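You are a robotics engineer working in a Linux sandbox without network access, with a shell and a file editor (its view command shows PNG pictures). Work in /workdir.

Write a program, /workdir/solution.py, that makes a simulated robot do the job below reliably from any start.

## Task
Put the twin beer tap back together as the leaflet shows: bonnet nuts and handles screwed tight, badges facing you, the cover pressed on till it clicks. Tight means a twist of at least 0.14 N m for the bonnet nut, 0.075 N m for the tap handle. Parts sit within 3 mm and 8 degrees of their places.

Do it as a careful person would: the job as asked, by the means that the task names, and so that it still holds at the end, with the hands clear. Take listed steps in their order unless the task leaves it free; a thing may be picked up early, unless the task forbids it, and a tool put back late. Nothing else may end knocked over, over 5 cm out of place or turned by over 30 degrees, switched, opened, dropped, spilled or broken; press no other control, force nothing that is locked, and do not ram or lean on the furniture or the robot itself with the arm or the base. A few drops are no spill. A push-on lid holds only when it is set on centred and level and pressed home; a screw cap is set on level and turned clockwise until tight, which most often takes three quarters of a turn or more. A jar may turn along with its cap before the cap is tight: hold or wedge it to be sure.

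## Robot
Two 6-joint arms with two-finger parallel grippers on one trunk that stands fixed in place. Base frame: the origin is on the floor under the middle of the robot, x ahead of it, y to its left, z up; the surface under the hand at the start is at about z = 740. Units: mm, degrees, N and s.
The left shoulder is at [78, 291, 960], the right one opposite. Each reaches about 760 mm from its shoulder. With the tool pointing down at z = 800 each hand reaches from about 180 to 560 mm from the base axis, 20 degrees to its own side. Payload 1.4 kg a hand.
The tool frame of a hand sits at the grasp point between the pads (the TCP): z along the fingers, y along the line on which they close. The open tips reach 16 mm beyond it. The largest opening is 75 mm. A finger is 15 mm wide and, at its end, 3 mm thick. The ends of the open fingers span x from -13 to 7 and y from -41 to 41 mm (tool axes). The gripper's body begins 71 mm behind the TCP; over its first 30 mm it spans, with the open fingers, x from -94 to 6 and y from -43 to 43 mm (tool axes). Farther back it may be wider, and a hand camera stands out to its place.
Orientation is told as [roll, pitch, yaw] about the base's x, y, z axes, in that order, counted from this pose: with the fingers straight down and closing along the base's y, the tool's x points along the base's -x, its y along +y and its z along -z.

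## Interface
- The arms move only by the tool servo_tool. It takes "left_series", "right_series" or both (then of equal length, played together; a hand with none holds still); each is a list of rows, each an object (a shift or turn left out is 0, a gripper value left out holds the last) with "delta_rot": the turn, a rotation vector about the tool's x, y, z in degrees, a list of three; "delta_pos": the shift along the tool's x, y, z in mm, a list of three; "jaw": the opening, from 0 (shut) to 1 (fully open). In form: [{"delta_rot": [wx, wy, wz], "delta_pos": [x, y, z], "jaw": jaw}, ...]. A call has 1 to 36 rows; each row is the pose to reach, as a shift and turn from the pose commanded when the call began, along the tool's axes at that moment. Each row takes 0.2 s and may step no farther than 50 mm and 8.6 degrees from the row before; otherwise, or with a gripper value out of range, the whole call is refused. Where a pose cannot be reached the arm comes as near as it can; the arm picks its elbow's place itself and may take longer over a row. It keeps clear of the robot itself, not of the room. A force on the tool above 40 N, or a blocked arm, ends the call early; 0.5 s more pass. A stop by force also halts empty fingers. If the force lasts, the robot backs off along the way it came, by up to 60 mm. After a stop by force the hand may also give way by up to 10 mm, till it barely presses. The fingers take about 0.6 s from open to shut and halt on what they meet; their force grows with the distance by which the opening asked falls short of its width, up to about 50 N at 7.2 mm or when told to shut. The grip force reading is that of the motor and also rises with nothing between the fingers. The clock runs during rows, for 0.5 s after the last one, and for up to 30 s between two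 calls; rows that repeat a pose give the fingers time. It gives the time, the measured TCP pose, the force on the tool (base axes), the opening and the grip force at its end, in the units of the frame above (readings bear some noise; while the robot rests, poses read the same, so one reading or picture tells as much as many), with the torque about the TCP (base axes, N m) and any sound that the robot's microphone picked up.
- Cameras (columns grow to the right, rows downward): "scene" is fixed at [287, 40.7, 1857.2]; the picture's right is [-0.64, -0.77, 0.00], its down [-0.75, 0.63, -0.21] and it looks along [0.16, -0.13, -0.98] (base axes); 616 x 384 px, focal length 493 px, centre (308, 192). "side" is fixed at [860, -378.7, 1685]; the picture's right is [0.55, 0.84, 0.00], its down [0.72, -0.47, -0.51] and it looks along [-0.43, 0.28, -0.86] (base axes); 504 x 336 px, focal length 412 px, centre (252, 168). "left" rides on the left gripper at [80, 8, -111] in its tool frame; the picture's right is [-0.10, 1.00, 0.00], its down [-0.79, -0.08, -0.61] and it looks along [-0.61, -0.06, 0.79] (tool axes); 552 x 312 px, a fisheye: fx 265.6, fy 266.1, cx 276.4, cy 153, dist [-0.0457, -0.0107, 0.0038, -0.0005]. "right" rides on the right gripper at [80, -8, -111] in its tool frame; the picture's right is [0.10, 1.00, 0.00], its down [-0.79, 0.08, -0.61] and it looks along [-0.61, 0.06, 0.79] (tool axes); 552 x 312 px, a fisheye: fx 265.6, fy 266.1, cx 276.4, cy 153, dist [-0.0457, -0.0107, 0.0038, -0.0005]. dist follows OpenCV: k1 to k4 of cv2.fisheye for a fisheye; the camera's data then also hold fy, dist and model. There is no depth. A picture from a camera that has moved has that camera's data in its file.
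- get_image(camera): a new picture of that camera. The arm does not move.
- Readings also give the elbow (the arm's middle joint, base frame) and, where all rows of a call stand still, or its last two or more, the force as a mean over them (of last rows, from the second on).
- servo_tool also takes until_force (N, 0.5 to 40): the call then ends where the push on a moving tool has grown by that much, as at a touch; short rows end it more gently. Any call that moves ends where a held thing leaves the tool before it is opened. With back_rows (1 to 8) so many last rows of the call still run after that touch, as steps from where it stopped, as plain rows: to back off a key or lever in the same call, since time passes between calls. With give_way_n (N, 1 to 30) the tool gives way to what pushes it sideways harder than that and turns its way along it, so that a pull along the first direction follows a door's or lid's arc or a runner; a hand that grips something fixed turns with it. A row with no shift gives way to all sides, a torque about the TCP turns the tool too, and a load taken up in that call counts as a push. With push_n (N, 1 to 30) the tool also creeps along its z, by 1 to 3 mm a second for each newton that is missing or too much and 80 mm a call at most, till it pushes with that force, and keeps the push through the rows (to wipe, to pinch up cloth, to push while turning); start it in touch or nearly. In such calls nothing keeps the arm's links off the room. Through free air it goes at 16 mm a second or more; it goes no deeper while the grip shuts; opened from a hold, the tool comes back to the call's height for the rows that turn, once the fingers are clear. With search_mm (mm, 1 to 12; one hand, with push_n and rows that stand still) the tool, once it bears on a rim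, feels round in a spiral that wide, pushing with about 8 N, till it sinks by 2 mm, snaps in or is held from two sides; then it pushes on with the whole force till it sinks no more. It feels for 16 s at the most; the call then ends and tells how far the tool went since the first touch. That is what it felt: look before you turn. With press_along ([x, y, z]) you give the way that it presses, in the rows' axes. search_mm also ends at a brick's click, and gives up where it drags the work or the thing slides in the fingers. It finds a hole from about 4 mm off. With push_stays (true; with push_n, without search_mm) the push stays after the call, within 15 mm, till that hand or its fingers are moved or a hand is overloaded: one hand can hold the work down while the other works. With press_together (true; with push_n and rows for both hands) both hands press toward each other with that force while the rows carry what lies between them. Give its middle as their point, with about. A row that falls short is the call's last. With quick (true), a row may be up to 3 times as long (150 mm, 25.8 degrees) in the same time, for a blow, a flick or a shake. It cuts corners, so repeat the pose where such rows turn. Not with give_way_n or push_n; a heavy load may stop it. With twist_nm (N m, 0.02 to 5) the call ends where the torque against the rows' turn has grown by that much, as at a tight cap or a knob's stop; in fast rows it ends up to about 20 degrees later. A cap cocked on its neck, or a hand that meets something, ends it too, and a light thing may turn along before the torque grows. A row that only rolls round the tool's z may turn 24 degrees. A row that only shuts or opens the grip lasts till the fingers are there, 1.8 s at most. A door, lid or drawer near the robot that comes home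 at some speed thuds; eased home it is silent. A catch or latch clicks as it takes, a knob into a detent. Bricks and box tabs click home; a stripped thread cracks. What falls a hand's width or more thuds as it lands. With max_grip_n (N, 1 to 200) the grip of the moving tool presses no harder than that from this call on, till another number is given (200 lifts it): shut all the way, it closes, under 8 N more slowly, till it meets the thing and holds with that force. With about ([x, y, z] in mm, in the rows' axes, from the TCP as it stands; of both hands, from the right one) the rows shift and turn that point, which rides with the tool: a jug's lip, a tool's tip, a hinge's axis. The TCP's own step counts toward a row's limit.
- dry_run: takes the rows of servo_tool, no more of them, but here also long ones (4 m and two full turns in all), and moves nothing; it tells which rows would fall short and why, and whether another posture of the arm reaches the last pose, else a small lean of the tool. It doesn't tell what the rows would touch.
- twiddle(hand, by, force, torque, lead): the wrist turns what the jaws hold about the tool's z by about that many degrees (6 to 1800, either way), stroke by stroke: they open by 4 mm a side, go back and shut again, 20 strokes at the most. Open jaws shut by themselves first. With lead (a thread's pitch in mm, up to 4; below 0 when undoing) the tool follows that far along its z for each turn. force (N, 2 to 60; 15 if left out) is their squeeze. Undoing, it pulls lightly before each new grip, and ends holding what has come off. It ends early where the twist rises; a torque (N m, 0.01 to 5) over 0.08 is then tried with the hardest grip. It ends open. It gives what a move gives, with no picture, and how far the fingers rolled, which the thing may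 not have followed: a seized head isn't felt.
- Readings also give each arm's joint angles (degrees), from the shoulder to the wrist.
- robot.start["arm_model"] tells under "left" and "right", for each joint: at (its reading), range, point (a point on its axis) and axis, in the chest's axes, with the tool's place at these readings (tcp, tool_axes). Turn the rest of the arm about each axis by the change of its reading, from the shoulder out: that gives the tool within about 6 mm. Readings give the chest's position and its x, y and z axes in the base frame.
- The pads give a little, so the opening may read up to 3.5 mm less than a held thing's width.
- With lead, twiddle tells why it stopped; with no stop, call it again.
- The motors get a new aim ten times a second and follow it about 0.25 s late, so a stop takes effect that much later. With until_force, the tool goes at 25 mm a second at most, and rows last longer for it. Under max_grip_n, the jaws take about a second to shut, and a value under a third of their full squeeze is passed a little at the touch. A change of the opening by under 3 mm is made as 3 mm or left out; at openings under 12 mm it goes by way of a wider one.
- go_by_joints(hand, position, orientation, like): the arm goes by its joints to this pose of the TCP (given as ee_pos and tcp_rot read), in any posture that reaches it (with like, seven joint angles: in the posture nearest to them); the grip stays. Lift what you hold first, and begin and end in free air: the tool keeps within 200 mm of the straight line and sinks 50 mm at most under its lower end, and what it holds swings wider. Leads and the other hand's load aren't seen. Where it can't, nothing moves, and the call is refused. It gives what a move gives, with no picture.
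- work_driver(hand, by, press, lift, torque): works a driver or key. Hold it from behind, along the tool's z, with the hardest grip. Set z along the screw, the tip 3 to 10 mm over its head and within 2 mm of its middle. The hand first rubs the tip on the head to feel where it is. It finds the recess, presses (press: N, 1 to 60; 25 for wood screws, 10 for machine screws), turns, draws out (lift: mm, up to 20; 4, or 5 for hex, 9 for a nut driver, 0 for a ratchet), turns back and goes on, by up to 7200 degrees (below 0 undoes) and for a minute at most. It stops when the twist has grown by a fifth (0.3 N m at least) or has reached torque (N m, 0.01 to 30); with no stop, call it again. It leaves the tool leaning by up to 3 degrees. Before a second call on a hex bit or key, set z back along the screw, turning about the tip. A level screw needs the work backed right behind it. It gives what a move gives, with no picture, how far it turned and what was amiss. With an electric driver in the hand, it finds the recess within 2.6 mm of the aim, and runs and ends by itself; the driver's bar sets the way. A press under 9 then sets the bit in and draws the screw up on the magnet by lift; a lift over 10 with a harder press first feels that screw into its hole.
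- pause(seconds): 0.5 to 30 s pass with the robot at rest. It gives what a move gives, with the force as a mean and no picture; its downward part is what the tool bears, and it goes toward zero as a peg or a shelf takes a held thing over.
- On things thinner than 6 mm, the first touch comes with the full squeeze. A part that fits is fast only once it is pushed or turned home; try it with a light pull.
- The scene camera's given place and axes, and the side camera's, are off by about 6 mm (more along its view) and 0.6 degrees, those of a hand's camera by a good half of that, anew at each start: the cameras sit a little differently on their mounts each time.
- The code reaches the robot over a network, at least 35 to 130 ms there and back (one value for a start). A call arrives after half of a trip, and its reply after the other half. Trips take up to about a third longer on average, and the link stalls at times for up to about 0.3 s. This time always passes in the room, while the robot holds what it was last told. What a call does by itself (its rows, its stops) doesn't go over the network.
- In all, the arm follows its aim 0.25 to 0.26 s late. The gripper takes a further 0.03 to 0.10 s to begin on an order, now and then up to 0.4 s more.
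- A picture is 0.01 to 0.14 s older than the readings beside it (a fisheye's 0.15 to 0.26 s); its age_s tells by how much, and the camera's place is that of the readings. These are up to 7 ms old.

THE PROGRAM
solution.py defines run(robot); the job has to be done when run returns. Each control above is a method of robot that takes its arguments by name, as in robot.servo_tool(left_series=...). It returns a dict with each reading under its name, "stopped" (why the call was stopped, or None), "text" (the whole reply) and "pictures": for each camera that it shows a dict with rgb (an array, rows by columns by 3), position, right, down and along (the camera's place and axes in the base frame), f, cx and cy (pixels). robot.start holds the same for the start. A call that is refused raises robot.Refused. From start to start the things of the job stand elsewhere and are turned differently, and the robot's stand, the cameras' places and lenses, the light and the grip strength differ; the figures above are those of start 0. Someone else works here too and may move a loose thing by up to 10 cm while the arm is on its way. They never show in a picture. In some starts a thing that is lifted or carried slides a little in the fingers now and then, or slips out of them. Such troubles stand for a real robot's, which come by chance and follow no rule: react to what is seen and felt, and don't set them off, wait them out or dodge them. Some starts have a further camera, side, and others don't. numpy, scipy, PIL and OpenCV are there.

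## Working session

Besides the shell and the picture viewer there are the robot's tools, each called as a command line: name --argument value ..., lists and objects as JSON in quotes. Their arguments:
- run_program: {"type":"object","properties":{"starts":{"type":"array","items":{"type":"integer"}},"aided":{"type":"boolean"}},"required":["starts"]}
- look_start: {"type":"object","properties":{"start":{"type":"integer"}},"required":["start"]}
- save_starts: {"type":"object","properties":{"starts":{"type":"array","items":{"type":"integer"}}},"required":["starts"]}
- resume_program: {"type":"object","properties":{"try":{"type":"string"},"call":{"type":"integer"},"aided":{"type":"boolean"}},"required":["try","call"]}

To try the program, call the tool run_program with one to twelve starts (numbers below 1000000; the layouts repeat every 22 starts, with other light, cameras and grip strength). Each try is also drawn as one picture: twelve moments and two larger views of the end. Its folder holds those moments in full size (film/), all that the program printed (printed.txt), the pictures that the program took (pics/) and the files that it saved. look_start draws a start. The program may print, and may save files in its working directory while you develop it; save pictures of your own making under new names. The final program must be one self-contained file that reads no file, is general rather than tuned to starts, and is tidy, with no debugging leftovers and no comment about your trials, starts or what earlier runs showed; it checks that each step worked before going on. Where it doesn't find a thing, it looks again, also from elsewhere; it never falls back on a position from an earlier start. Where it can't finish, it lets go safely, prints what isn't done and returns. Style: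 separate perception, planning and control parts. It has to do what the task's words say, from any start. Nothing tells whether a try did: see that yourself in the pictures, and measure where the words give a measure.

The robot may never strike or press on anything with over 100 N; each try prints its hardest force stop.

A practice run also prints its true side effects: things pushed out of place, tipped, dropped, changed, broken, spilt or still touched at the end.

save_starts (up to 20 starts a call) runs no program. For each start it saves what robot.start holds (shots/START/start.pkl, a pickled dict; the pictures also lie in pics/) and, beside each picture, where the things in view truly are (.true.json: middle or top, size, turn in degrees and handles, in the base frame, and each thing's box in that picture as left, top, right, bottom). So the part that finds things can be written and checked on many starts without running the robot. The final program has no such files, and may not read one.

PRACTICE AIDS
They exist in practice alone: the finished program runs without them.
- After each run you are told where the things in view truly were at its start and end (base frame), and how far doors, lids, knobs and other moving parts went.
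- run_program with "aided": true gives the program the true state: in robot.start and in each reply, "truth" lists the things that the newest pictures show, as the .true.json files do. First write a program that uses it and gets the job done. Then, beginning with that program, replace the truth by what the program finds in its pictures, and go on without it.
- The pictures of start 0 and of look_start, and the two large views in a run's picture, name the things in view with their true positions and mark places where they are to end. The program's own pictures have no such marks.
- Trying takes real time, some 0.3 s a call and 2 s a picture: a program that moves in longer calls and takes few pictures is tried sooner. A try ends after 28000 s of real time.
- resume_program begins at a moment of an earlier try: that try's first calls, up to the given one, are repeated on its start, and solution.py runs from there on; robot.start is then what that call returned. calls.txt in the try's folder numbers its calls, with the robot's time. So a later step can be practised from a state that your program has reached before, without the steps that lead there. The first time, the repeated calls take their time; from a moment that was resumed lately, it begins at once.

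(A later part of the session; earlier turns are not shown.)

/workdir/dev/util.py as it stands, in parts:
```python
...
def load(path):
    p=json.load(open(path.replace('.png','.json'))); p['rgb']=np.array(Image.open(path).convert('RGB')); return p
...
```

```bash
cd /workdir && cat src/b_models.py; cat dev/dbg.py; cat dev/ed.py; cat dev/build.sh; cat dev/sum.sh
```

```text
# ----------------------------------------------------------------------------
# Models: the tap, the boards, the parts and the hands (mm)
# ----------------------------------------------------------------------------

TABLE, PLATE_TOP, BOARD_TOP = 740.0, 6.0, 10.0
NECK_X, TAP_Y, NECK_TOP, BOSS_TOP, SOCKET_TOP = -75.0, 70.0, 98.0, 102.8, 102.2


def on_table(x, y, yaw):
    return Pose((x, y, TABLE), rz(yaw))


def tap_shape():
    """The bare tap. Its frame lies on the table under the brass boss; the spouts point along -x."""
    pieces = [Box((-56, -110, 0), (40, 110, PLATE_TOP - 0.4), 6, top_only=True),
              Turned([(0, -105), (19.9, -105), (23.8, -101), (23.8, 101), (19.9, 105), (0, 105)],
                     Pose((0, 0, 61.8), rx(90)), 5, smooth=(1, 4)),
              Turned([(21.7, 77), (21.7, 95.7), (17.2, 95.7)]),
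              Turned([(17.2, 95.7), (17.2, BOSS_TOP), (0, BOSS_TOP)], step=2)]
    for s in (1, -1):
        y = s * TAP_Y
        barrel, neck = Pose((0, y, 61.8), ry(90)), Pose((NECK_X, y, 0))
        pieces += [Box((-20, s * 28.5, PLATE_TOP - 0.4), (20, s * 43.7, 47)),
                   Box((-8.9, y - 11.6, 62), (8.9, y + 11.6, SOCKET_TOP), 2.5),
                   Box((-3.4, y - 6.6, SOCKET_TOP - 1), (3.4, y + 6.6, SOCKET_TOP), 2, solid=False, top_only=True),
                   Turned([(0, -39.2), (15, -39.2), (17.6, -36.6), (17.6, -10), (0, -10)], barrel, 4, smooth=(1,)),
                   Turned([(0, -101), (10.2, -101), (13.4, -97.8), (13.4, -10), (0, -10)], barrel, 3),
                   rod(6.5, -133, -100, barrel, step=None), rod(6, 14.6, 50, Pose((-127.2, y, 0)), step=4),
                   Turned([(12.3, 62), (12.3, 88.5), (0, 88.5)], neck, smooth=(1,)),
                   Turned([(12.3, 88.5), (12.8, 88.5), (12.8, NECK_TOP), (9.4, NECK_TOP), (9.4, 95)], neck, 2)]
    return Shape(*pieces)


def board_shape(s):
    """A parts board; s is 1 for the one on the left. The blocks stand on the far side, +x."""
    return Shape(Box((-75, -115, 0), (75, 115, BOARD_TOP), 7), Box((27, -14, BOARD_TOP), (53, 14, 38)),
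                 Box((33.5, -75 * s - 15, BOARD_TOP), (46.5, -75 * s + 15, 26)),
                 rod(3, BOARD_TOP, 20, Pose((40, 75 * s, 0)), step=None))


TAP = tap_shape()
BOARDS = {"left": board_shape(1), "right": board_shape(-1)}
LEAFLET_FACE = Fixed(Shape(Box((0, -212, -2), (305, 212, 0), 5, top_only=True)), Pose(R=ry(-60)))
LEAFLET = np.array([(x, y, z) for x, z in ((-4, 0), (150, 270), (190, 270), (190, 0)) for y in (-218, 218)])

OWN, OTHER, UNSURE, MIRROR = 1, -1, 0, 2


class Kind:
    """A kind of part. Its frame lies at its foot, with z along its axis."""

    either_way = False

    def __init__(self, name, shape, radius, height):
        self.name, self.shape, self.radius, self.height = name, shape, radius, height


class LooseKind(Kind):
    """A turned part that may lie anywhere. `looks` tells how each stretch of its profile shows `colour`."""

    def __init__(self, name, profile, looks, colour, count, smooth=(), either_way=False):
        body = Turned(profile, step=1.5, smooth=smooth)
        super().__init__(name, Shape(body), *body.profile.max(0))
        self.body, self.colour, self.count, self.either_way = body, colour, count, either_way
        self.spread = max(7.0, self.height / 5)
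        step, patches = math.sqrt(self.radius * (self.radius + self.height) / 22), []
        for start, run, (outward, upward), look in zip(body.profile, body.runs, body.normals, looks):
            rows = max(1, round(norm(run) / step))
            for r, z in start + run * ((np.arange(rows) + 0.5) / rows)[:, None]:
                ring = circle(max(6, round(2 * np.pi * r / step)))
                area = 2 * np.pi * r * norm(run) / rows / len(ring)
                patches += [np.r_[way * r + UP * (z - self.height / 2), way * outward + UP * upward, area, look] for way in ring]
        patches = np.array(patches, np.float32)
        self.points, self.normals, self.areas, self.looks = patches[:, :3], patches[:, 3:6], patches[:, 6], patches[:, 7]

    def radius_at(self, z):
        outer = self.body.profile[self.body.profile[:, 0] > 0.6 * self.radius]
        return float(np.interp(z, outer[:, 1], outer[:, 0]))


COVER = LooseKind("cover", [(0, 0), (21.8, 0), (21.8, 10.8), (18.8, 14), (0, 14)], [OWN] * 4, "grey", 1)
SEAT_RING = LooseKind("seat ring", [(0, 0), (5.3, 0), (8.9, 0), (8.9, 11.8), (5.3, 11.8), (0, 11.8)],
                      [UNSURE, OWN, OWN, OWN, UNSURE], "white", 2, either_way=True)
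FRICTION_RING = LooseKind("friction ring", [(0, 0), (7.3, 0), (10.3, 0), (10.3, 8.5), (4.3, 8.5), (0, 8.5)],
                          [UNSURE, OWN, OWN, OWN, UNSURE], "red", 2)
NUT = LooseKind("bonnet nut", [(0, 0), (13.7, 0), (17, 0), (17, 32.8), (15, 35), (5, 35), (0, 35)],
                [OWN, MIRROR, MIRROR, MIRROR, MIRROR, UNSURE], "grey", 2)
HANDLE = LooseKind("handle", [(0, 0), (4.3, 0), (8.15, 0), (8.15, 16.5), (7.6, 16.5), (11.25, 81), (7, 85), (0, 86)],
                   [UNSURE, UNSURE, OTHER, UNSURE, OWN, OWN, OWN], "black", 2, smooth=(4, 5, 6))
LOOSE_KINDS = (COVER, SEAT_RING, FRICTION_RING, NUT, HANDLE)
LEVER = Kind("ball lever", Shape(Box((-5, -2.2, 0), (5, 2.2, 25), 1.5),
                                 Turned([(0, 24), (6, 24), (7, 28), (9, 28), (9, 32), (3.5, 32), (3.5, 60), (3.9, 60), (3.9, 71), (3, 72),
                                         (0, 72)], step=1.5, smooth=(1, 2, 6, 7, 8))), 9, 72)
BADGE = Kind("badge", Shape(Box((-2.5, -6, 0), (2.5, 6, 18), 1.0),
                            rod(25, -4, 4, Pose((0, 0, 42), ry(90)), step=2.0)), 25, 67)


def racked(kind, side):
    """Where a lever or a badge stands on its board."""
    return Pose((40, 0, 12)) if kind is LEVER else Pose((40, -75 * sign_of(side), BOARD_TOP))


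SEAT_HEIGHTS = {COVER: 96.0, SEAT_RING: 93.2, LEVER: 79.2, FRICTION_RING: 113.8, NUT: 92.0, HANDLE: 139.0, BADGE: 86.5}
STEM_TOP, BALL = SEAT_HEIGHTS[LEVER] + LEVER.height, np.array([0.0, 0.0, 29.0])
ENTRY_HEIGHTS = {COVER: BOSS_TOP, SEAT_RING: NECK_TOP, LEVER: SEAT_HEIGHTS[SEAT_RING] + SEAT_RING.height,
                 FRICTION_RING: STEM_TOP, NUT: STEM_TOP, HANDLE: STEM_TOP, BADGE: SOCKET_TOP}
TOO_HIGH = {COVER: 4.0, SEAT_RING: 3.0, LEVER: 3.0, FRICTION_RING: 5.0, NUT: 8.0, HANDLE: 9.0, BADGE: 3.0}
ENTRY_TILTS = {COVER: -5.0, SEAT_RING: 8.0, LEVER: 8.0}
THREAD_LENGTH, THREAD_PITCH, LEVER_PLAY = 4.2, 1.4, 14.0


def seat_of(kind, side):
    """Where a part belongs, in the tap's frame."""
    y = 0.0 if kind is COVER else TAP_Y * sign_of(side)
    return Pose((0.0 if kind in (COVER, BADGE) else NECK_X, y, SEAT_HEIGHTS[kind]))


@lru_cache
def stand(margin):
    """The solids of the robot's own trunk and shoulders, grown by a margin."""
    shoulders = [rod(72 + margin, -100, 55 + margin, Pose(shoulder(side)), step=None).solids[0] for side in SIDES]
    return Box((-400, -440 - margin, 0), (160 + margin, 440 + margin, 865 + margin), None).solids + shoulders


FINGER_TIP, PADS = 16.3, np.array([0.0, 0.0, 9.0])
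FINGER_BACK = np.array([[5.9, 3.3, 16.3], [6.0, 3.9, 10.4], [6.2, 5.3, 2.4], [6.3, 6.5, -5.6], [6.5, 8.1, -13.6],
                        [6.7, 12.1, -23.6], [6.9, 16.0, -33.6], [7.1, 19.9, -43.6]])
FINGER_SLOPE = np.array([[-6.2, -0.4, 10.4], [-15.5, 0.0, 2.4], [-24.8, 0.5, -8.6], [-37.4, 1.3, -23.6],
                         [-50.2, 2.0, -38.6]])
FINGER_LEVELS = np.array([[16.3, -4.0, 6.0, 3.3], [2.4, -15.5, 6.2, 5.3], [-13.6, -29.0, 6.5, 8.1],
                          [-43.6, -55.0, 7.0, 20.0], [-71.0, -85.0, 7.0, 25.0]])


def finger_outline(width):
    """Edge points and tangents of both fingers that show in the hand's own camera."""
    lines = []
    for chain in (FINGER_BACK, FINGER_SLOPE, np.array([[5.9, 0.0, FINGER_TIP], [5.9, 3.0, FINGER_TIP]])):
        for s in (1, -1):
            corners = (chain + [0, width / 2, 0]) * [1, s, 1]
            lines += [line_points(a, b, min(2.0, norm(b - a) / 3)) for a, b in zip(corners, corners[1:])]
    return [np.concatenate(part) for part in zip(*lines)]


def finger_corners(level, width, s):
    z, slope, back, thick = level
    return [(x, s * (width / 2 + y), z) for x, y in ((slope, 0), (back, 0), (back, thick), (slope, 0.6 * thick))]


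def hand_solids(width):
    """The fingers and the palm in the tool frame."""
    solids = Box((-94, -50, -101), (8, 50, -69)).solids
    for s in (1, -1):
        for a, b in zip(FINGER_LEVELS, FINGER_LEVELS[1:]):
            solids.append(hull_planes(np.array(finger_corners(a, width, s) + finger_corners(b, width, s))))
    return solids


# ---- development only ----
import pickle, time, os
_LOG = []
def dbg(*a):
    if not _LOG: _LOG.append(open('log.txt', 'a'))
    print(*[np.round(v, 2).tolist() if isinstance(v, np.ndarray) else round(v, 2) if isinstance(v, float) else v for v in a], file=_LOG[0], flush=True)
TRACE = []
def words(reply):
    return ' / '.join(l for l in reply['text'].split('\n') if l.strip() and not l.startswith(('left_', 'right_', 'time', 'chest', 'left joints allow', 'right joints allow')))
def trace(arm, aims, opening, options):
    TRACE.append((arm.side, aims[-1].p, aims[-1].R, arm.joints, arm.reply[arm.side + '_joint angles'], arm.force, arm.torque, len(aims)))
    dbg('  send', arm.side[0], len(aims), 'to', arm.pose.p.round(1), 'err', (arm.reading.p - aims[-1].p).round(1), turn_of(arm.reading.R @ aims[-1].R.T).round(1), 'F', arm.force, 'T', arm.torque, 'w', arm.width, arm.reply[arm.side + '_finger_force'], options or '', words(arm.reply))
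def pack(p):
    return dict(name=p.name, png=cv2.imencode('.png', p.rgb)[1], data=p.data, camera=(p.camera.p, p.camera.R), joints=p.joints, free=np.packbits(p.free > .5), tool=p.tool and (p.tool.p, p.tool.R), width=getattr(p, 'width', None))
def unpack(d):
    p = Picture(d['name'], dict(d['data'], rgb=cv2.imdecode(d['png'], 1))); p.camera = Pose(*d['camera']); p.joints = d['joints']
    p.free = np.unpackbits(d['free'])[:p.free.size].reshape(p.free.shape).astype(np.float32); p.tool = d['tool'] and Pose(*d['tool']); p.width = d['width']; return p
def pack_survey(S):
    return dict(x=S.x.copy(), covariance=S.covariance.copy(), mounts={s: (m.p, m.R) for s, m in S.mounts.items()}, known=list(S.known), furniture=S.furniture, leaflet=S.leaflet, bare=S.bare, joints=dict(S.joints))
def unpack_survey(d, S=None):
    S = S or Survey(); n = len(d['x']); S.x[:n] = d['x']; S.covariance[:n, :n] = d['covariance']; S.mounts = {s: Pose(*m) for s, m in d['mounts'].items()}
    S.known, S.furniture = list(d['known']), d['furniture']; S.joints.update(d['joints']); S.leaflet = d.get('leaflet'); S.bare = d.get('bare', np.array(grid(np.arange(270., 560, 15), np.arange(-560., 560, 15), TABLE))); return S
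SNAP = [0]; LAST = [{}]
def snap(picture, S, fits, kind):
    seen = picture.camera.inv @ S.pose('part'); pickle.dump(dict(no=SNAP[0] + 1, kind=kind.name, held=S.holder, seen=(seen.p, seen.R), pic=pack(picture), size=S.state('part size')[0]), open('snaps.pkl', 'ab'))
    k = 3; uv = picture.pixels(S.pose('part')((0, 0, 10))); x0, y0 = int(uv[0]) - 55, int(uv[1]) - 60
    M = np.array([[k, 0, -x0 * k + 1], [0, k, -y0 * k + 1]], float)
    im = cv2.warpAffine((255 * (picture.rgb / 255) ** .75).astype(np.uint8), M, (330, 360), flags=cv2.INTER_CUBIC)
    for n, c in [('tap', (0, 255, 255)), ('part', (255, 0, 255))] + [(n, (255, 255, 0)) for n in S.known if 'lever' in n]:
        pts = S.pose(n)(S.shapes[n].edges(S.pose(n), picture.camera.p)[0])
        for a in picture.pixels(pts) @ M[:, :2].T + M[:, 2]:
            if abs(a).max() < 1e4: cv2.circle(im, tuple(np.round(a).astype(int)), 1 if n == 'part' else 0, c, -1)
    im = np.ascontiguousarray(im[::-1, ::-1]); SNAP[0] += 1
    cv2.putText(im, '%d %s' % (SNAP[0], {n[:1]: round(v, 2) for n, v in fits.items()}), (3, 13), 0, .4, (255, 255, 0), 1, cv2.LINE_AA)
    cv2.imwrite('s_%03d.png' % SNAP[0], im[..., ::-1]); LAST[0] = fits
class Counted:
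    def __init__(s, robot, n=0): s._r, s.n, s.start, s.Refused = robot, n, robot.start, robot.Refused
    def __getattr__(s, name):
        def call(**k):
            s.n += 1; r = getattr(s._r, name)(**k)
            if r.get('truth'): s.truth = r['truth']
            return r
        return call
def all_kinds(): return {k.name: k for k in LOOSE_KINDS + (LEVER, BADGE)}
def checkpoint(J, name):
    C = J.cell; S = C.survey
    d = dict(n=C.robot.n, survey=pack_survey(S), parts=[(p.kind.name, p.pose.p, p.pose.R, p.match) for p in C.parts], usable=[a.side for a in C.usable], fixed=C.fixed_cameras,
             steps=[(k.name, s) for k, s in J.steps], arms={s: (a.aim.p, a.aim.R, a.lag) for s, a in C.arms.items()})
    pickle.dump(d, open('cp_%s.pkl' % name, 'wb')); dbg('CHECKPOINT', name, 'call', d['n'], 'real %.0f cpu %.0f rss %d' % (time.time() - T0, time.process_time(), __import__('resource').getrusage(0).ru_maxrss / 1024))
T0 = time.time()
def restore(robot, path):
    d = pickle.load(open('/workdir/runs/' + path, 'rb')); C = Cell(Counted(robot, d['n'])); S = C.survey; K = all_kinds(); J = Job(C)
    C.parts = [Part(K[n], Pose(p, R), m, K[n] not in LOOSE_KINDS) for n, p, R, m in d['parts']]; C.usable = [C.arms[s] for s in d['usable']]; C.fixed_cameras = d['fixed']
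    J.steps = [(K[n], s) for n, s in d['steps']]
    for step in STEPS:
        if step not in J.steps: S.mount(*step)
    unpack_survey(d['survey'], S)
    for s, (p, R, lag) in d['arms'].items(): C.arms[s].aim, C.arms[s].lag = Pose(p, R), lag
    return J
TRUE_NAMES = {'cover': 'manifold cover', 'handle': 'tap handle'}
def true_of(C, kind, near):
    T = [t for t in getattr(C.robot, 'truth', []) if TRUE_NAMES.get(kind.name, kind.name) in t['name']]
    return min(T, key=lambda t: norm(np.array(t['centre']) - near), default={'centre': None})
def rep(K):
    C = K.cell; S = C.survey; P = S.pose('part'); mid = P((0, 0, K.kind.height / 2)); t = true_of(C, K.kind, mid); off = S.pose('tap').R.T @ (P.p - K.seat.p)
    dbg('T', SNAP[0], K.kind.name[:6], 'H' if S.holder else '-', 'fit %.2f' % LAST[0].get('part', 0), 'off', off.round(1), 'tilt', round(angle(P.axis, UP)), 'F', K.arm.force.round(0).astype(int),
        *(('true', round(t['foot_top_z'][0] - K.seat.p[2], 1), 't%d' % t['tilt'], 'e-t', (mid - t['centre']).round(0).astype(int)) if t['centre'] else ()),
        *[('lev', S.state(n).round(0).astype(int).tolist(), true_of(C, LEVER, S.pose(n).p).get('tilt')) for n in S.known if 'lever' in n and norm(S.pose(n).p - K.seat.p) < 70])
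def sub(f,a,b):
    f='/workdir/src/'+f.replace('.py','')+'.py' if '/' not in f else f
    s=open(f).read(); assert s.count(a)==1,(f,s.count(a),a); open(f,'w').write(s.replace(a,b))
def cut(f,a,b,new):
    "replace from a up to (not including) b; b None = to the end"
    f='/workdir/src/'+f.replace('.py','')+'.py' if '/' not in f else f
    s=open(f).read(); assert s.count(a)==1,(f,s.count(a),a); i=s.index(a); j=len(s) if b is None else s.index(b,i); open(f,'w').write(s[:i]+new+s[j:])
#!/bin/bash
# usage: build.sh experiment.py  -> solution.py
cd /workdir; cat src/[a-y]_*.py dev/dbg.py ${1:-src/z_run.py} > solution.py; python -m py_compile solution.py && wc -l solution.py
#!/bin/bash
# sum.sh run : the steps that were not plain
for d in /workdir/runs/$1_start*; do echo "== $(basename $d) $(grep CHECKPOINT $d/log.txt | tail -1 | cut -c11-70)"; grep -E "^(STEP|TROUBLE|Route|SLID|TRY edge|refind)|left the tool" $d/log.txt | sed -E 's/.*left the tool.*/DROP/; s/^TROUBLE.* (left|right) (the|no|there|a) /!\2 /; s/^TRY edge.*/e/; s/^Route //; s/^SLID/S/; s/[(),\x27]//g; s/\.0\b//g' | cut -c1-75 | awk '/^STEP/{printf "\n%s: ", substr($0,6); next}{printf "%s | ", $0}' | grep -E "!|rest|drag|inf|DROP|e \| e \| e" | cut -c1-${2:-600}; done
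```

```bash
cd /workdir && cat src/e_parts.py
```

```text
# ----------------------------------------------------------------------------
# Perception: the loose parts
# ----------------------------------------------------------------------------

class Part:
    """A part, where it is, and how well it matched the pictures there. A guided one can only be lifted straight up."""

    def __init__(self, kind, pose, match=1.0, guided=False):
        self.kind, self.pose, self.match, self.guided, self.still = kind, pose, match, guided, True

    @property
    def middle(self):
        return self.pose((0, 0, self.kind.height / 2))

    @property
    def tilt(self):
        return angle(self.pose.axis, UP)

    def flipped(self):
        return Part(self.kind, self.pose @ Pose((0, 0, self.kind.height), rx(180)), self.match)

    @property
    def surface(self):
        return self.middle + self.kind.points @ self.pose.R.T

    def propped(self, solids):
        """Whether it rests on something on both sides of its middle."""
        gaps = np.minimum(self.surface[:, 2] - TABLE, solids.distance(self.surface))
        offsets = (self.surface[gaps < max(gaps.min(), 0) + 2] - self.middle) @ unit(self.pose.axis * [1, 1, 0])
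        return offsets.min() < 0 < offsets.max()

    def solids(self):
        return self.kind.shape.at(self.pose)

    def hulls(self):
        return [self.pose(hull) for hull in self.kind.shape.hulls]


class Sight:
    """A picture as evidence for parts: +1 where it has their colour, -1 where not, 0 where it cannot tell."""

    def __init__(self, picture, survey, hulls):
        self.picture, self.maps = picture, {}
        self.plain, self.off_plate = picture.free.copy(), np.ones_like(picture.free)
        plate, *tap = (survey.pose(name)(hull) for name in survey.known if not name.endswith("board")
                       for hull in survey.shapes[name].hulls)
        for hull in tap + list(hulls) + [survey.leaflet]:
            picture.cover(hull, 1, self.plain)
        picture.cover(plate, 1, self.off_plate)

    def evidence(self, colour):
        """The evidence, and beside it its weight."""
        if colour not in self.maps:
            likeness = self.picture.colour(colour)
            weight = self.plain * self.off_plate if colour == "grey" else self.plain
            if colour == "red":
                weight = np.maximum(weight, (likeness > 0.5) * self.picture.free)
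            self.maps = {colour: np.dstack([(2 * likeness - 1) * weight, weight]).astype(np.float32)}
        return self.maps[colour]

    def worth(self, point, colour):
        """How much the picture can tell of a part at this point."""
        weight = look_up(self.evidence(colour), self.picture.pixels(point + 12 * circle(8)))[:, 1].mean()
        return weight * self.picture.clarity(point)


def frames_along(axes):
    across = unit(np.cross(np.where(np.abs(axes[:, 2:]) < 0.99, UP, EY), axes))
    return np.stack([across, np.cross(axes, across), axes], -1)


def match_poses(kind, sights, middles, axes):
    """How much more, from -1 to 1, the pictures show a part's colour within each pose's outline than round it."""
    frames = frames_along(axes).transpose(0, 2, 1).astype(np.float32)
    points, normals = middles[:, None].astype(np.float32) + kind.points @ frames, kind.normals @ frames
    sums = np.zeros((2, len(middles), 2))
    for sight in sights:
        picture, evidence = sight.picture, sight.evidence(kind.colour)
        view = unit(picture.camera.p - middles)
        facing = np.einsum("nmi,ni->nm", normals, view.astype(np.float32))
        skyward = 2 * facing * normals[..., 2] > view[:, 2:] + 0.1
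        shares = np.maximum(facing, 0) * kind.areas * np.where(kind.looks == MIRROR, np.where(skyward, 1, -0.5), kind.looks)
        shares /= np.maximum(shares, 0).sum(1, keepdims=True) + 1e-6
        seen = look_up(evidence, picture.pixels(points))
        sideways = unit(np.cross(axes, view) + 1e-6)
        ways = circle(12)[:, :2] @ np.stack([sideways, np.cross(view, sideways)], 1)
        along = np.einsum("nki,ni->nk", ways, axes)[..., None]
        ends = np.where(np.abs(along) < 1e-3, 0, np.sign(along)) * axes[:, None] * kind.height / 2
        rim = unit(ways - along * axes[:, None]) * kind.radius + ways * (2 + 1.5 / picture.scale_at(middles[0]))
        halo = look_up(evidence, picture.pixels(middles[:, None] + ends + rim))
        worth = picture.clarity(middles[0])
        sums[0] += worth * np.einsum("nm,nmi->ni", np.maximum(shares, 0), seen)
        sums[1] += worth * (np.einsum("nm,nmi->ni", np.maximum(-shares, 0), seen) + halo.mean(1))
    inside, outside = sums[..., 0] / (sums[..., 1] + 0.07)
    return (inside - outside) / 2


def rest_poses(kind, survey, tries):
    """The middles and axes of a part set down as in each (x, y, tilt, bearing)."""
    tilt, bearing = np.radians(tries[:, 2:4]).T
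    axes = np.stack([np.sin(tilt) * np.cos(bearing), np.sin(tilt) * np.sin(bearing), np.cos(tilt)], 1)
    outline = np.concatenate([circle(8) * kind.radius_at(z) + UP * (z - kind.height / 2)
                              for z in np.linspace(0, kind.height, 2 + int(kind.height // 25))])
    points = tries[:, None, :3] * [1, 1, 0] + outline @ frames_along(axes).transpose(0, 2, 1)
    return np.column_stack([tries[:, :2], (survey.ground(points) - points[..., 2]).max(1)]), axes


def resting_tilts(kind):
    """The tilts at which a part lies still by itself, and the range in which it may lean on something."""
    if kind is HANDLE:
        return [87.0], (70, 104)
    if kind is COVER:
        return [0.0], (8, 35)
    return [0.0, 90.0], (10, 75 if kind.height < 20 else 110)


def guess_poses(kind, sights, survey, near, spread, count=500):
    """For each way of resting, the part near a point that best matches the pictures; the best one first."""
    sights = sorted(sights, key=lambda sight: -sight.worth(near, kind.colour))[:4]
    random, found = np.random.default_rng(0), []
    still, leaning_range = resting_tilts(kind)
    for low, high in [(tilt, tilt) for tilt in still] + [leaning_range]:
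        size = count if high else count // 3
        tries = np.column_stack([near[:2] + random.normal(0, spread, (size, 2)), random.uniform(low, high, size),
                                 random.uniform(0, 360, size)])
        for scale in (1.0, 0.5, 0.25, None):
            middles, axes = rest_poses(kind, survey, tries)
            scores = match_poses(kind, sights, middles, axes)
            order = np.argsort(-scores)
            if scale is None or scores[order[0]] < 0.2:
                break
            best = tries[order[:10]]
            turned = best + [0, 0, 0, 180]
            steps = random.normal(0, scale, (size // 30 * 10, 4)) * [0.4 * spread, 0.4 * spread, 10, 15]
            tries = np.concatenate([best, turned, best.repeat(size // 30, 0) + steps])
            tries[:, 2] = np.clip(tries[:, 2], low, high)
        frame = frames_along(axes[order[:1]])[0]
        pose = Pose(middles[order[0]] - frame[:, 2] * kind.height / 2, frame)
        found.append(Part(kind, pose, scores[order[0]] - (0.05 if low < high else 0.0)))
    return sorted(found, key=lambda part: -part.match)


def colour_spots(sights, survey, colour, height, limit):
    """Points at this height over the ground where the pictures agree on a colour, with mat or wood round them."""
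    xs, ys = np.arange(110.0, 900, 4), np.arange(-780.0, 780, 4)
    points = np.array(grid(xs, ys, 0)).reshape(len(xs), len(ys), 3)
    points[..., 2] = survey.ground(points) + height
    total = backing = weights = 0
    for sight in sights:
        picture = sight.picture
        uv, worth = picture.pixels(points), np.minimum(picture.clarity(points), 1.0)
        seen = look_up(sight.evidence(colour), uv)
        total, weights = total + worth * seen[..., 0], weights + worth * seen[..., 1]
        backing = backing + worth * seen[..., 1] * look_up(picture.colour("mat") + picture.colour("wood"), uv)
    agreed = cv2.GaussianBlur(total / (weights + 0.15), (0, 0), 1.0)
    on_table_top = cv2.blur(backing, (21, 21)) > 0.3 * cv2.blur(weights, (21, 21))
    on_table_top &= Solids(survey.solids() + stand(0)).distance(points.reshape(-1, 3)).reshape(agreed.shape) > 0
    on_table_top &= np.hypot(points[..., 0] - shoulder("left")[0], np.abs(points[..., 1]) - shoulder("left")[1]) < 780
    scores = np.where(on_table_top & (agreed > 0), agreed - 0.5 * cv2.blur(agreed, (15, 15)), 0)
    spots = []
    while len(spots) < limit and scores.max() > 0.1:
        i, j = np.unravel_index(np.argmax(scores), scores.shape)
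        spots.append(points[i, j])
        scores[max(i - 5, 0):i + 6, max(j - 5, 0):j + 6] = 0
    return spots


def overlap(a, b):
    """Whether two guesses claim the same place."""
    return min(Solids(a.solids()).distance([b.middle])[0], Solids(b.solids()).distance([a.middle])[0]) < 4


def find_parts(sights, survey, kinds, limit=10):
    """Likely places of parts of these kinds. One that overlaps a better guess is trusted less."""
    guesses = []
    for kind in kinds:
        for spot in colour_spots(sights, survey, kind.colour, 28 if kind is NUT else 8, limit):
            guesses.append(guess_poses(kind, sights, survey, spot, kind.spread, 300)[0])
    parts = []
    for guess in sorted(guesses, key=lambda part: -part.match - 0.001 * (part.kind.height + part.kind.radius)):
        rivals = [part.kind for part in parts if overlap(guess, part)]
        if guess.match > 0.3 and guess.kind not in rivals:
            guess.match -= 0.1 * bool(rivals)
            parts.append(guess)
    return parts


def fit_part(part, sights, survey):
    """The part moved so that its edges lie on those in the pictures, with a match that also counts the edges."""
    kind, pictures, blockers = part.kind, [sight.picture for sight in sights], Solids(survey.solids())
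    middle, lift = Pose(part.middle, part.pose.R), Pose((0, 0, -kind.height / 2))
    still = min(abs(part.tilt - tilt) for tilt in resting_tilts(kind)[0] + [180]) < 0.1

    def pose_at(x):
        return middle.shifted(x[:3]) @ Pose(R=rotation([x[3], x[4], 0])) @ lift

    def poses_of(x):
        return [(picture.camera @ Pose(R=rotation([*x[5 + 2 * k:7 + 2 * k], 0]))).inv @ pose_at(x)
                for k, picture in enumerate(pictures)]

    def outlines_of(x, poses):
        found = []
        for picture, seen in zip(pictures, poses):
            points, tangents = kind.shape.edges(seen, np.zeros(3))
            keep = ~blockers.hide(pose_at(x)(points), picture.camera.p, 1.0)
            found.append(Outline(picture, points[keep], tangents[keep], seen))
        return found

    turns = [12, 12] if not still else [1, 1] if abs(part.pose.axis[2]) > 0.9 else [1.5, 12]
    prior = information_of([4, 4, 0.4 if still else 3], turns, [0.3, 0.3] * len(pictures))
    problem = poses_of, outlines_of, np.zeros(len(prior))
    x, _, support = fit_edges(*problem, prior, (2.5, 2, 1.4, 1, 0.8), search_edges(*problem, np.linalg.inv(prior), 0.2))
    fitted = Part(kind, pose_at(x))
    colour = match_poses(kind, sights, fitted.middle[None], fitted.pose.axis[None])[0]
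    oddness = (0.0 if still else 0.03 if fitted.propped(blockers) else 0.09) + 0.04 * (fitted.tilt > 105)
    fitted.match, fitted.still = (colour + share_of(support)) / 2 - oddness, still
    fitted.detail = (round(float(colour), 2), round(share_of(support), 2))  # DBG
    return fitted


def measure_part(kind, near, sights, survey):
    """The part of this kind near a point that fits close pictures best."""
    guesses = guess_poses(kind, sights, survey, near, kind.spread)
    if kind in (NUT, FRICTION_RING):
        guesses += [guess.flipped() for guess in guesses if guess.tilt > 45 or kind is FRICTION_RING]
    if kind is NUT:
        guesses.append(min(guesses, key=lambda guess: guess.tilt).flipped())
    fits = [fit_part(guess, sights, survey) for guess in guesses if guess.match > 0.2]
    dbg("measure", kind.name, [(round(f.tilt), round(heading(f.pose.axis)), *f.detail) for f in fits])  # DBG
    return max(fits, key=lambda part: part.match, default=guesses[0])
```

```bash
cd /workdir && cat src/n_grasps.py
```

```text
# ----------------------------------------------------------------------------
# Planning: grasps
# ----------------------------------------------------------------------------

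TIP_PINCH, DEEP_PINCH = np.array([1.5, 0.0, 11.8]), np.array([-1.0, 0.0, 8.0])
SHUT_TIPS = np.array([(x, y, FINGER_TIP) for x in (-4, 6) for y in (-3.3, 3.3)])


class Grasp:
    """The tool's pose in a part's frame, the width that the fingers meet, and how much worse than the best it is.

    The part's points `centred` come to lie midway between the fingers as they close.
    """

    def __init__(self, height, R, width, cost=0.0, pinch=TIP_PINCH, centred=((0, 0, -10), (0, 0, 10))):
        self.pose, self.width, self.cost = Pose((0, 0, height), R) @ Pose(-pinch), width, cost
        self.centred = np.array(centred) + UP * height


def grasps_of(kind, step=10):
    leans = np.arange(-130.0, 131, step)
    if kind is HANDLE:
        return [Grasp(height, leaning(0, lean), width, cost)
                for height, width, cost in ((11, 17, 0.0), (32, 18, 0.6), (50, 20.5, 0.9)) for lean in leans if abs(lean) > 45]
    if kind is LEVER:
        return [Grasp(52, leaning(spin, lean), 8, lean / 60, DEEP_PINCH) for spin in range(0, 180, 10) for lean in range(0, 71, 10)]
    if kind is BADGE:
        rims = [Grasp(42, rx(roll) @ leaning(0, lean), 50, abs(roll) / 90 + abs(lean) / 90, DEEP_PINCH, (4 * EX, -4 * EX))
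                for roll in range(-60, 61, 10) for lean in range(-10, 91, 10)]
        faces = [Grasp(42, rx(roll) @ leaning(spin, 0), 8, 0.6 + abs(roll) / 120, DEEP_PINCH, (9 * EY, -9 * EY, 9 * UP))
                 for roll in range(-90, 91, 10) for spin in (90, -90)]
        return rims + faces
    height, pinch = {COVER: (9.3, TIP_PINCH), SEAT_RING: (11, TIP_PINCH), FRICTION_RING: (8.3, TIP_PINCH), NUT: (21, DEEP_PINCH)}[kind]
    return [Grasp(height, leaning(0, lean), 2 * kind.radius, abs(lean) / 60, pinch) for lean in leans]


def spare_grasps_of(kind):
    """More grasps, good enough to move a part to a better spot: closer together, and also by its two ends."""
    if kind is HANDLE:
        return [Grasp(height, leaning(0, lean), 2 * kind.radius_at(height), abs(height - 50) / 60)
                for height in range(10, 80, 8) for lean in range(-145, 146, 5) if abs(lean) > 30]
    ends = [Grasp(kind.height / 2, rx(turn) @ TOOL_DOWN, kind.height, 0.0, TIP_PINCH + 0.4 * kind.radius * UP, 10 * circle(3))
            for turn in (90, -90)]
    return ends + grasps_of(kind, 5)


def symmetries_of(kind, flips, step):
    """The changes of a part's pose that leave it as it is."""
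    spins = [Pose(R=rz(spin)) for spin in range(0, 360, 360 if kind is BADGE else 180 if kind is LEVER else step)]
    return spins + [Pose((0, 0, kind.height), rx(180)) @ spin for spin in spins if kind.either_way and flips]


GRASPS = {kind: grasps_of(kind) for kind in LOOSE_KINDS + (LEVER, BADGE)}
HAND_CORNERS = np.array([(86, 0, -119), (-85, 45, -80), (-85, -45, -80), (0, 50, -75), (0, -50, -75), (-CRANK, 0, -HAND)])


def line_through(legs):
    """Some offsets along a way, closer together at its start."""
    shares = (0, 0.15, 0.35, 0.6, 1) if len(legs) == 1 else (0.5, 1)
    return [start + share * (end - start) for start, end in zip([0 * UP] + legs, legs) for share in shares]


class WaysOut:
    """The ways, each a list of offsets, on which a part can leave its place: straight up, or sideways first."""

    SHIFTS = np.concatenate([circle(12) * length for length in (20, 45, 80)])

    def __init__(self, part, room, rise, lying):
        self.part, self.room, self.rise, self.lying, self.known = part, room, rise, lying, {}

    def gap(self, offset):
        return self.room.solids.distance(self.part.surface + offset).min()

    def free(self, legs):
        key = np.round(legs).tobytes()
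            need = min(self.gap(3 * UP), 2.0) - 0.5
            self.known[key] = self.gap(legs[-1]) > 5 and all(self.gap(offset) > need for offset in line_through(legs) if offset[2] > 3)

    def toward(self, back, access):
        """Some ways with their costs, the best first. The last resort is the way by which the fingers came."""
        if not self.lying or self.free([self.rise * UP]):
            yield [self.rise * UP], 0.0
        if self.lying:
            if self.free([access]):
                yield [access], 0.5
            shifts = self.SHIFTS[np.argsort(np.linalg.norm(self.SHIFTS, axis=1) / 40 - 3 * unit(self.SHIFTS) @ back)]
            ways = ([lift * UP, shift + (lift + 0.1 * norm(shift)) * UP, shift + self.rise * UP] for shift in shifts for lift in (4, 12))
            yield from ((legs, 1.0) for legs in itertools.islice(filter(self.free, ways), 5))
            yield [access], 6.0


class Hold:
    """A hand at a part: the tool's pose, its way in with open fingers, its way out with the part, and how awkward it all is."""

    def __init__(self, side, grasp, tool, access, opening, legs, cost):
        self.side, self.grasp, self.tool, self.access, self.opening = side, grasp, tool, access, opening
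        self.legs, self.rise, self.cost = legs, legs[-1][2], cost


class Reach:
    """Rates the poses of one hand in a room."""

    def __init__(self, survey, side, room):
        self.survey, self.side, self.room, self.palm = survey, side, room, palm_balls(side)

    def posture(self, tool):
        """How awkward the arm is with the tool like this, leaving the fingers aside; infinite if it cannot be."""
        joints = self.survey.joints_for(self.side, tool)
        if joint_room(joints) < 4:
            return np.inf
        gap = self.room.gap(np.concatenate([placed(self.palm, tool), link_balls(joints, self.side)[1]]))
        if gap < 6:
            return np.inf
        setbacks = sum(side == self.side and norm(tool.p - other.p) < 30 and (tool.R * other.R).sum() > 2.93
                       for side, other in self.room.setbacks)
        return 5 / joint_room(joints) + 6 / gap + ((joints[4] - 90) / 70) ** 2 + (joints[5] / 130) ** 2 + 0.7 * setbacks ** 2

    def finger_gap(self, tool, opening):
        return self.room.gap(placed(finger_balls(opening), tool))

    def along(self, tool, legs, opening):
        """How awkward the arm gets when the tool goes by these offsets; infinite if something is in the way."""
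        line = [tool.shifted(offset) for offset in line_through(legs)]
        if any(self.finger_gap(pose, opening + 2) < 0.8 for pose in line):
            return np.inf
        return max(self.posture(line[-1]), self.posture(line[-2]))

    def blind(self, grasp, tool, offset):
        """Whether something stands between the hand's camera, this far from the grasp, and the foot of the part."""
        eye, foot = tool((80, 8 * sign_of(self.side), -111)) + offset, (tool @ grasp.pose.inv).p
        return self.room.solids.hide([foot + 45 * unit(eye - foot)], eye, shrink=-9.0)[0]

    def way_in(self, grasp, tool, length, slanting):
        """The offset from which open fingers come to a grasp without brushing the part, their opening, and the cost."""
        ways = [UP] + [unit(lift * UP - tool.axis) for lift in (0.4, 0.0) if slanting and tool.axis[2] < -0.2]
        for extra, way in zip((0.0, 0.5, 0.8), ways):
            sidelong = way @ tool.R[:, 1] if grasp.width else 0.0
            access = length * unit(way - sidelong * tool.R[:, 1] - abs(sidelong) * tool.axis)
            for opening, price in ((grasp.width + 14, 0.0), (grasp.width + 6, 1.0)) if grasp.width else ((0, 0.0),):
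                cost = self.along(tool, [access], opening)
                if cost < np.inf:
                    return access, opening, cost, extra + price + 2 * self.blind(grasp, tool, 0.35 * access)
        return None

    def hold(self, grasp, tool, ways, tilt=0.0):
        """The best Hold with this grasp, with room to tilt the part by so much; None if there is none."""
        cost = self.posture(tool)
        if tilt:
            cost = max(cost, self.posture(tool.shifted(10 * UP).turned(rotation(-1.3 * tilt * tool.R[:, 1]))))
        way_in = cost < np.inf and self.way_in(grasp, tool, ways.rise, ways.lying)
        if not way_in:
            return None
        access, opening, cost_in, extra = way_in
        for legs, price in ways.toward(-tool.axis, access) if grasp.width else [([access], 0.0)]:
            cost_out = cost_in if norm(legs[0] - access) < 2 else self.along(tool, legs, grasp.width)
            if cost_out < np.inf:
                return Hold(self.side, grasp, tool, access, opening, legs, max(cost, cost_in, cost_out) + extra + price)
        return None

    def holds(self, part, grasps, rise, lying, tilt=0.0, step=10):
        """For each of the grasps that works on this part, lying or to be placed, the best Hold."""
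        frames, found = [part.pose @ symmetry for symmetry in symmetries_of(part.kind, lying, step)], {}
        places, turns = np.array([frame.p for frame in frames]), np.array([frame.R for frame in frames])
        ways = WaysOut(part, self.room, rise, lying and not part.guided)
        for grasp in grasps:
            corners = places[:, None] + grasp.pose(HAND_CORNERS) @ turns.transpose(0, 2, 1)
            wrist = np.linalg.norm(corners[:, -1] - shoulder(self.side), axis=1)
            likely = np.flatnonzero((corners[..., 2].min(1) > TABLE + 22) & (wrist < 605))
            rated = sorted((self.posture(frames[k] @ grasp.pose), k) for k in likely)
            options = (self.hold(grasp, frames[k] @ grasp.pose, ways, tilt) for cost, k in rated if cost < np.inf)
            options = list(itertools.islice(filter(None, options), 4))
            if options:
                found[grasp] = min(options, key=cost_of)
        return found

    def leeway(self, tool):
        """By how much the arm, with its fingers shut, keeps within all its limits; negative if it does not."""
        joints = self.survey.joints_for(self.side, tool)
        if joints is None:
            return -norm(tool(HAND_CORNERS[-1]) - shoulder(self.side)) / 10
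        gap = self.room.gap(np.concatenate([placed(self.palm, tool), link_balls(joints, self.side)[1]]))
        return min(gap - 6, 2 * (joint_room(joints) - 4), 3 * (self.finger_gap(tool, 2) - 1))

    def touches(self, part):
        """Holds with the shut fingertips on top of a part, the best ones first."""
        kind, random = part.kind, np.random.default_rng(0)
        top = 1 / max(abs(part.pose.axis[2]) / (kind.height / 2), norm(part.pose.axis[:2]) / kind.radius_at(kind.height / 2))

        def grasp_with(turn, lean, roll):
            R = leaning(heading(part.middle - shoulder(self.side)) + turn, lean) @ rz(roll)
            lowness = np.exp(-SHUT_TIPS @ R[2] / 1.5)
            return Grasp(kind.height / 2, part.pose.R.T @ R, 0, pinch=lowness @ SHUT_TIPS / lowness.sum() - top * R[2])

        tries, rated = random.uniform([-90, -10, -160], [90, 75, 160], (1500, 3)), []
        for spread in (12, 6, 3, 0):
            rated += [(self.leeway(part.pose @ grasp_with(*angles).pose), angles) for angles in tries]
            rated.sort(key=first, reverse=True)
            tries = np.repeat([angles for _, angles in rated[:30]], 10, 0) + random.normal(0, spread, (300, 3))
        grasps, ways = [grasp_with(*angles) for leeway, angles in rated[::4] if leeway > 0], WaysOut(part, self.room, 45, True)
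        return sorted(filter(None, (self.hold(grasp, part.pose @ grasp.pose, ways) for grasp in grasps)), key=cost_of)

    def from_above(self, place, pinch, width, sweep):
        """The cost and pose of the best tool that has its point `pinch` at a place and can turn to and fro about it."""
        options = [(np.inf, None)]
        for lean, turn in itertools.product(range(0, 61, 5), range(-60, 61, 15)):
            tool = Pose(place, leaning(heading(place - shoulder(self.side)) + turn, lean)) @ Pose(-pinch)
            poses = [tool.turned(rz(a), place) for a in np.linspace(sweep / 2, -sweep / 2, 5 if sweep else 1)]
            cost = lean / 40
            for pose in poses + [poses[0].shifted(45 * UP)]:
                if cost < min(options, key=first)[0]:
                    cost = max(cost, lean / 40 + self.posture(pose)) if self.finger_gap(pose, width) > 0.8 else np.inf
            options.append((cost, tool))
        return min(options, key=first)


# ----------------------------------------------------------------------------
# Planning: routes of a part
# ----------------------------------------------------------------------------

class Route:
    """One move of a part, from one Hold to another. It is to "fit", to "rest" on the table, or to "drag" there."""

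    def __init__(self, cost=np.inf, pick=None, place=None, purpose="fit"):
        self.cost, self.pick, self.place, self.purpose = cost, pick, place, purpose


def cost_of(option):
    return option.cost


def cheapest(routes):
    return min(routes, key=cost_of, default=Route())


def pairs(picks, places, purpose):
    """The routes with those grasps that work at both ends."""
    return [Route(pick.cost + places[grasp].cost + grasp.cost * (purpose == "fit"), pick, places[grasp], purpose)
            for grasp, pick in picks.items() if grasp in places]


class Routes:
    """The ways to bring one part to its seat."""

    EASY, DEAD_END = 3.0, 12.0

    def __init__(self, survey, sides, room, part, side):
        self.survey, self.room, self.part, self.kind = survey, room, part, part.kind
        self.reaches = [Reach(survey, hand, room) for hand in sides]
        seat, rise = Part(part.kind, survey.pose("tap") @ seat_of(part.kind, side)), ENTRY_HEIGHTS[part.kind] - SEAT_HEIGHTS[part.kind]
        self.lift = max(45, rise + 15) if part.guided else 45
        self.fitting = [reach.holds(seat, GRASPS[part.kind], rise + 15, False, ENTRY_TILTS.get(part.kind, 0.0))
                        for reach in self.reaches]

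    def best(self, may_rest):
        """The part's next move: to its seat if that is easy, else to a spot from which it is easier."""
        direct = self.to_seat(self.part)
        if self.kind not in LOOSE_KINDS or direct.cost < (self.EASY if may_rest else np.inf):
            return direct
        route = self.to_table(GRASPS[self.kind], direct.cost - 1) if direct.cost < np.inf else self.aside()
        return route if route.cost < np.inf else direct

    def aside(self):
        """The best route, by whatever means, to a better spot on the table."""
        route = self.to_table(GRASPS[self.kind], np.inf)
        if route.cost == np.inf:
            route = self.to_table(spare_grasps_of(self.kind), np.inf, step=5)
        return route if route.cost < np.inf else self.by_dragging()

    def to_seat(self, part):
        return cheapest(route for reach, places in zip(self.reaches, self.fitting)
                        for route in pairs(reach.holds(part, places, self.lift, True), places, "fit"))

    def to_table(self, grasps, limit, step=10):
        """The best route to a free spot, and an attitude, from which the way to the seat costs less than `limit`."""
        routes = []
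        for reach in self.reaches:
            picks = reach.holds(self.part, grasps, self.lift, True, step=step).values()
            picks = {pick.grasp: pick for pick in sorted(picks, key=lambda pick: pick.cost + pick.grasp.cost * (step < 10))[:30]}
            for rank, spot in enumerate(free_spots(self.survey, self.room, self.kind, reach.side, 3) if picks else ()):
                for rest in rest_choices(self.part, spot):
                    route = cheapest(pairs(picks, reach.holds(rest, picks, 35, False), "rest"))
                    routes.append((route.cost + 0.3 * rank, route, rest))
        best = Route()
        for cost, route, rest in sorted(routes, key=first):
            if cost + 0.8 < best.cost:
                onward = min(self.to_seat(rest).cost, self.DEAD_END)
                route.cost = cost + 1.5 * onward if onward < limit else np.inf
                best = cheapest([best, route])
        return best

    def by_dragging(self):
        """The best route on which the fingertips drag the part to where it can be grasped, or else toward the hand."""
        part, routes = self.part, []
        surface = part.surface + 1.5 * UP
        touches = [reach.touches(part)[:80] for reach in self.reaches]
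        for shift in np.concatenate([circle(12) * length for length in (40, 75, 110)]):
            shares = np.linspace(0.2, 1, 8)
            if min(self.room.solids.distance(surface + share * shift).min() for share in shares) < 0:
                continue
            floor = self.survey.ground(np.array([part.middle, part.middle + shift]))
            end = Part(self.kind, part.pose.shifted(shift + (floor[1] - floor[0]) * UP))
            grasped = min((hold.cost for reach in self.reaches for hold in reach.holds(end, GRASPS[self.kind], 45, True).values()),
                          default=self.DEAD_END + min(norm(end.middle - shoulder(reach.side)) for reach in self.reaches) / 50)
            for reach, picks in zip(self.reaches, touches):
                for pick in picks:
                    place = reach.hold(pick.grasp, end.pose @ pick.grasp.pose, WaysOut(end, self.room, 45, True))
                    line = (pick.tool.toward(place.tool, share) for share in shares[::2]) if place else ()
                    if place and all(reach.posture(tool) < np.inf and reach.finger_gap(tool, 2) > 0.8 for tool in line):
                        routes.append(Route(max(pick.cost, place.cost) + grasped + norm(shift) / 100, pick, place, "drag"))
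                        break
        return cheapest(routes)


def free_spots(survey, room, kind, hand, count=4):
    """Points on the bare table, with room round them, where this hand works at ease."""
    points = survey.bare[survey.bare[:, 0] > 265]
    gaps = room.solids.distance(points + 3 * UP) - kind.height / 2
    offsets = points[:, :2] - shoulder(hand)[:2]
    costs = np.abs(np.linalg.norm(offsets, axis=1) - 370) / 100 + np.abs(points[:, 1]) / 600 + 60 / np.maximum(gaps, 1)
    costs[gaps < 25] = np.inf
    spots = []
    while len(spots) < count and costs.min(initial=np.inf) < np.inf:
        spots.append(points[np.argmin(costs)])
        costs[np.linalg.norm(points - spots[-1], axis=1) < 70] = np.inf
    return spots


def rest_choices(part, spot):
    """The part standing at a spot, lying there in any direction, or, if it is so now, upside down."""
    kind = part.kind
    lying = [Part(kind, Pose(spot + kind.radius * UP - R[:, 2] * kind.height / 2, R)) for R in frames_along(circle(12))]
    standing = Part(kind, Pose(spot))
    return [standing] * (kind is not HANDLE) + lying * (kind is not COVER) + [standing.flipped()] * (part.tilt > 135)
```

```bash
cd /workdir && grep -n -A8 "^def between\|^def joint_way\|^class Room" src/m_paths.py src/a_geometry.py | cut -d- -f3- | cut -c1-170; grep -n -A8 "def gap" src/m_paths.py | cut -c1-170; cat dev/x7.py | head -40; grep -v "^  send\|^improve" runs/057_*/log.txt | head -20 | cut -c1-200
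```

```text
src/m_paths.py:42:class Room:
    """Everything that one hand has to keep clear of, and the (hand, tool pose) at which things went wrong before."""

    def __init__(self, solids, balls=np.zeros((0, 4)), setbacks=()):
        self.solids, self.balls, self.setbacks = Solids(list(solids) + stand(16)), balls, setbacks

    def gap(self, balls, table=True):
        """The least distance between these balls and anything in the room."""
        gaps = self.solids.distance(balls[:, :3])

src/m_paths.py:62:def joint_way(a, b):
    return norm((a - b) * JOINT_LEVERS)


src/m_paths.py:66:def between(a, b, step):
    count = max(1, math.ceil(joint_way(a, b) / step))
    return [a + (b - a) * (k + 1) / count for k in range(count)]


def find_path(start, goal, gap_at, side, margin):
    """Joint-space corners from start to goal along which gap_at stays roomy; None if there is no such path."""
    ends = [(joints, gap_at(joints)) for joints in (start, goal)]

48:    def gap(self, balls, table=True):
49-        """The least distance between these balls and anything in the room."""
50-        gaps = self.solids.distance(balls[:, :3])
51-        if table:
52-            gaps = np.minimum(gaps, balls[:, 2] - TABLE)
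53-        if len(self.balls):
54-            between = np.linalg.norm(balls[:, None, :3] - self.balls[:, :3], axis=2) - self.balls[:, 3]
55-            gaps = np.minimum(gaps, between.min(1))
56-        return float((gaps - balls[:, 3]).min())


def run(robot):
    J = restore(robot, '056_start1/cp_13.pkl'); C = J.cell; S = C.survey; arm = C.arms['left']
    for q in ([11.55, 66.84, 27.32, 79.8, 61.29, -71.79], [11.55, 60, 40, 73, 61.29, -71.79], [11.55, 60, 40, 73, 90, -20], [11.55, 66.84, 27.32, 79.8, 90, -20]):
        C.park(arm)
        arm.travel(np.array(q), C.room(arm))
        for k in range(2):
            p = C.picture('left'); x0, c0 = S.x.copy(), S.covariance.copy()
            S.strained('left', 5); f = S.improve(p, S.known, C.clutter())
            print(np.round(arm.joints, 1), arm.reply['left_joint angles'], round(f['tap'], 2), np.round((S.state('left') - x0[S.SLOTS['left']])[6:12], 2), p.data.get('age_s'))
            S.x, S.covariance = x0, c0
            robot.pause(seconds=1)
```

```bash
cd /workdir && cat > /tmp/a.py <<'E'
import json,glob
for s in range(20):
    T={}
    for f in glob.glob('/workdir/shots/%d/pics/*.true.json'%s):
        d=json.load(open(f)); L=d if isinstance(d,list) else d.get('things',d)
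        for t in L:
            if 'badge' in t['name'] or 'board' in t['name']: T[t['name']]=[round(v) for v in (t.get('centre') or t.get('top'))[:2]]
    print(s,sorted(T.items()))
E
python /tmp/a.py | cut -c1-220 | head -20; grep -n -B1 -A22 "def colour" src/c_fit.py | cut -c1-170
```

```text
0 [('beer badge', [553, 114]), ('parts board', [502, -340]), ('water badge', [540, -264])]
1 [('beer badge', [509, 201]), ('parts board', [469, 276]), ('water badge', [457, -197])]
2 [('beer badge', [592, 170]), ('parts board', [559, 248]), ('water badge', [482, -236])]
3 [('beer badge', [496, 192]), ('parts board', [381, -317]), ('water badge', [450, -267])]
4 [('beer badge', [313, 468]), ('parts board', [257, 532]), ('water badge', [645, 275])]
5 [('beer badge', [597, 100]), ('parts board', [367, -403]), ('water badge', [370, -318])]
6 [('beer badge', [497, 167]), ('parts board', [547, -325]), ('water badge', [587, -250])]
7 [('beer badge', [514, 49]), ('parts board', [483, 128]), ('water badge', [537, -350])]
8 [('beer badge', [488, 102]), ('parts board', [424, -388]), ('water badge', [464, -313])]
9 [('beer badge', [462, 146]), ('parts board', [497, -275]), ('water badge', [537, -200])]
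10 [('beer badge', [644, 246]), ('parts board', [587, 309]), ('water badge', [454, -134])]
11 [('beer badge', [490, 155]), ('parts board', [458, -329]), ('water badge', [501, -256])]
12 [('beer badge', [506, 65]), ('parts board', [455, 133]), ('water badge', [522, -329])]
13 [('beer badge', [514, 56]), ('parts board', [497, -425]), ('water badge', [537, -350])]
14 [('beer badge', [458, 53]), ('parts board', [447, -425]), ('water badge', [487, -350])]
15 [('beer badge', [537, 230]), ('parts board', [582, -257]), ('water badge', [596, -173])]
16 [('beer badge', [494, 155]), ('parts board', [441, 222]), ('water badge', [574, -226])]
17 [('beer badge', [515, 226]), ('parts board', [495, -319]), ('water badge', [532, -243])]
18 [('beer badge', [551, 69]), ('parts board', [436, -418]), ('water badge', [435, -333])]
19 [('beer badge', [528, 69]), ('parts board', [520, -400]), ('water badge', [558, -324])]
60-
61:    def colour(self, name):
62-        """How much each pixel looks like this material, from 0 to 1."""
63-        likeness = 1.0
64-        for tone, (low, high), soft in zip(cv2.split(self.tones), COLOURS[name], (0.08, 0.08, 0.2)):
65-            likeness = likeness * np.clip(np.minimum(tone - low, high - tone) / soft + 0.5, 0, 1)
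66-        return likeness
67-
68-    def _bend(self, t):
69-        k, t2 = self.dist, t * t
70-        return 1 + t2 * (k[0] + t2 * (k[1] + t2 * (k[2] + t2 * k[3])))
71-
72-    def lens(self, points):
73-        """Pixels of points given in the camera's frame."""
74-        if self.dist:
75-            off = np.hypot(points[..., 0], points[..., 1]) + 1e-9
76-            t = np.minimum(np.arctan2(off, points[..., 2]), 1.6)
77-            scale = t * self._bend(t) / off
78-        else:
79-            scale = 1 / np.maximum(points[..., 2], 1.0)
80-        return self.middle + self.focal * points[..., :2] * scale[..., None]
81-
82-    def pixels(self, points):
83-        return self.lens(self.camera.inv(points))
```

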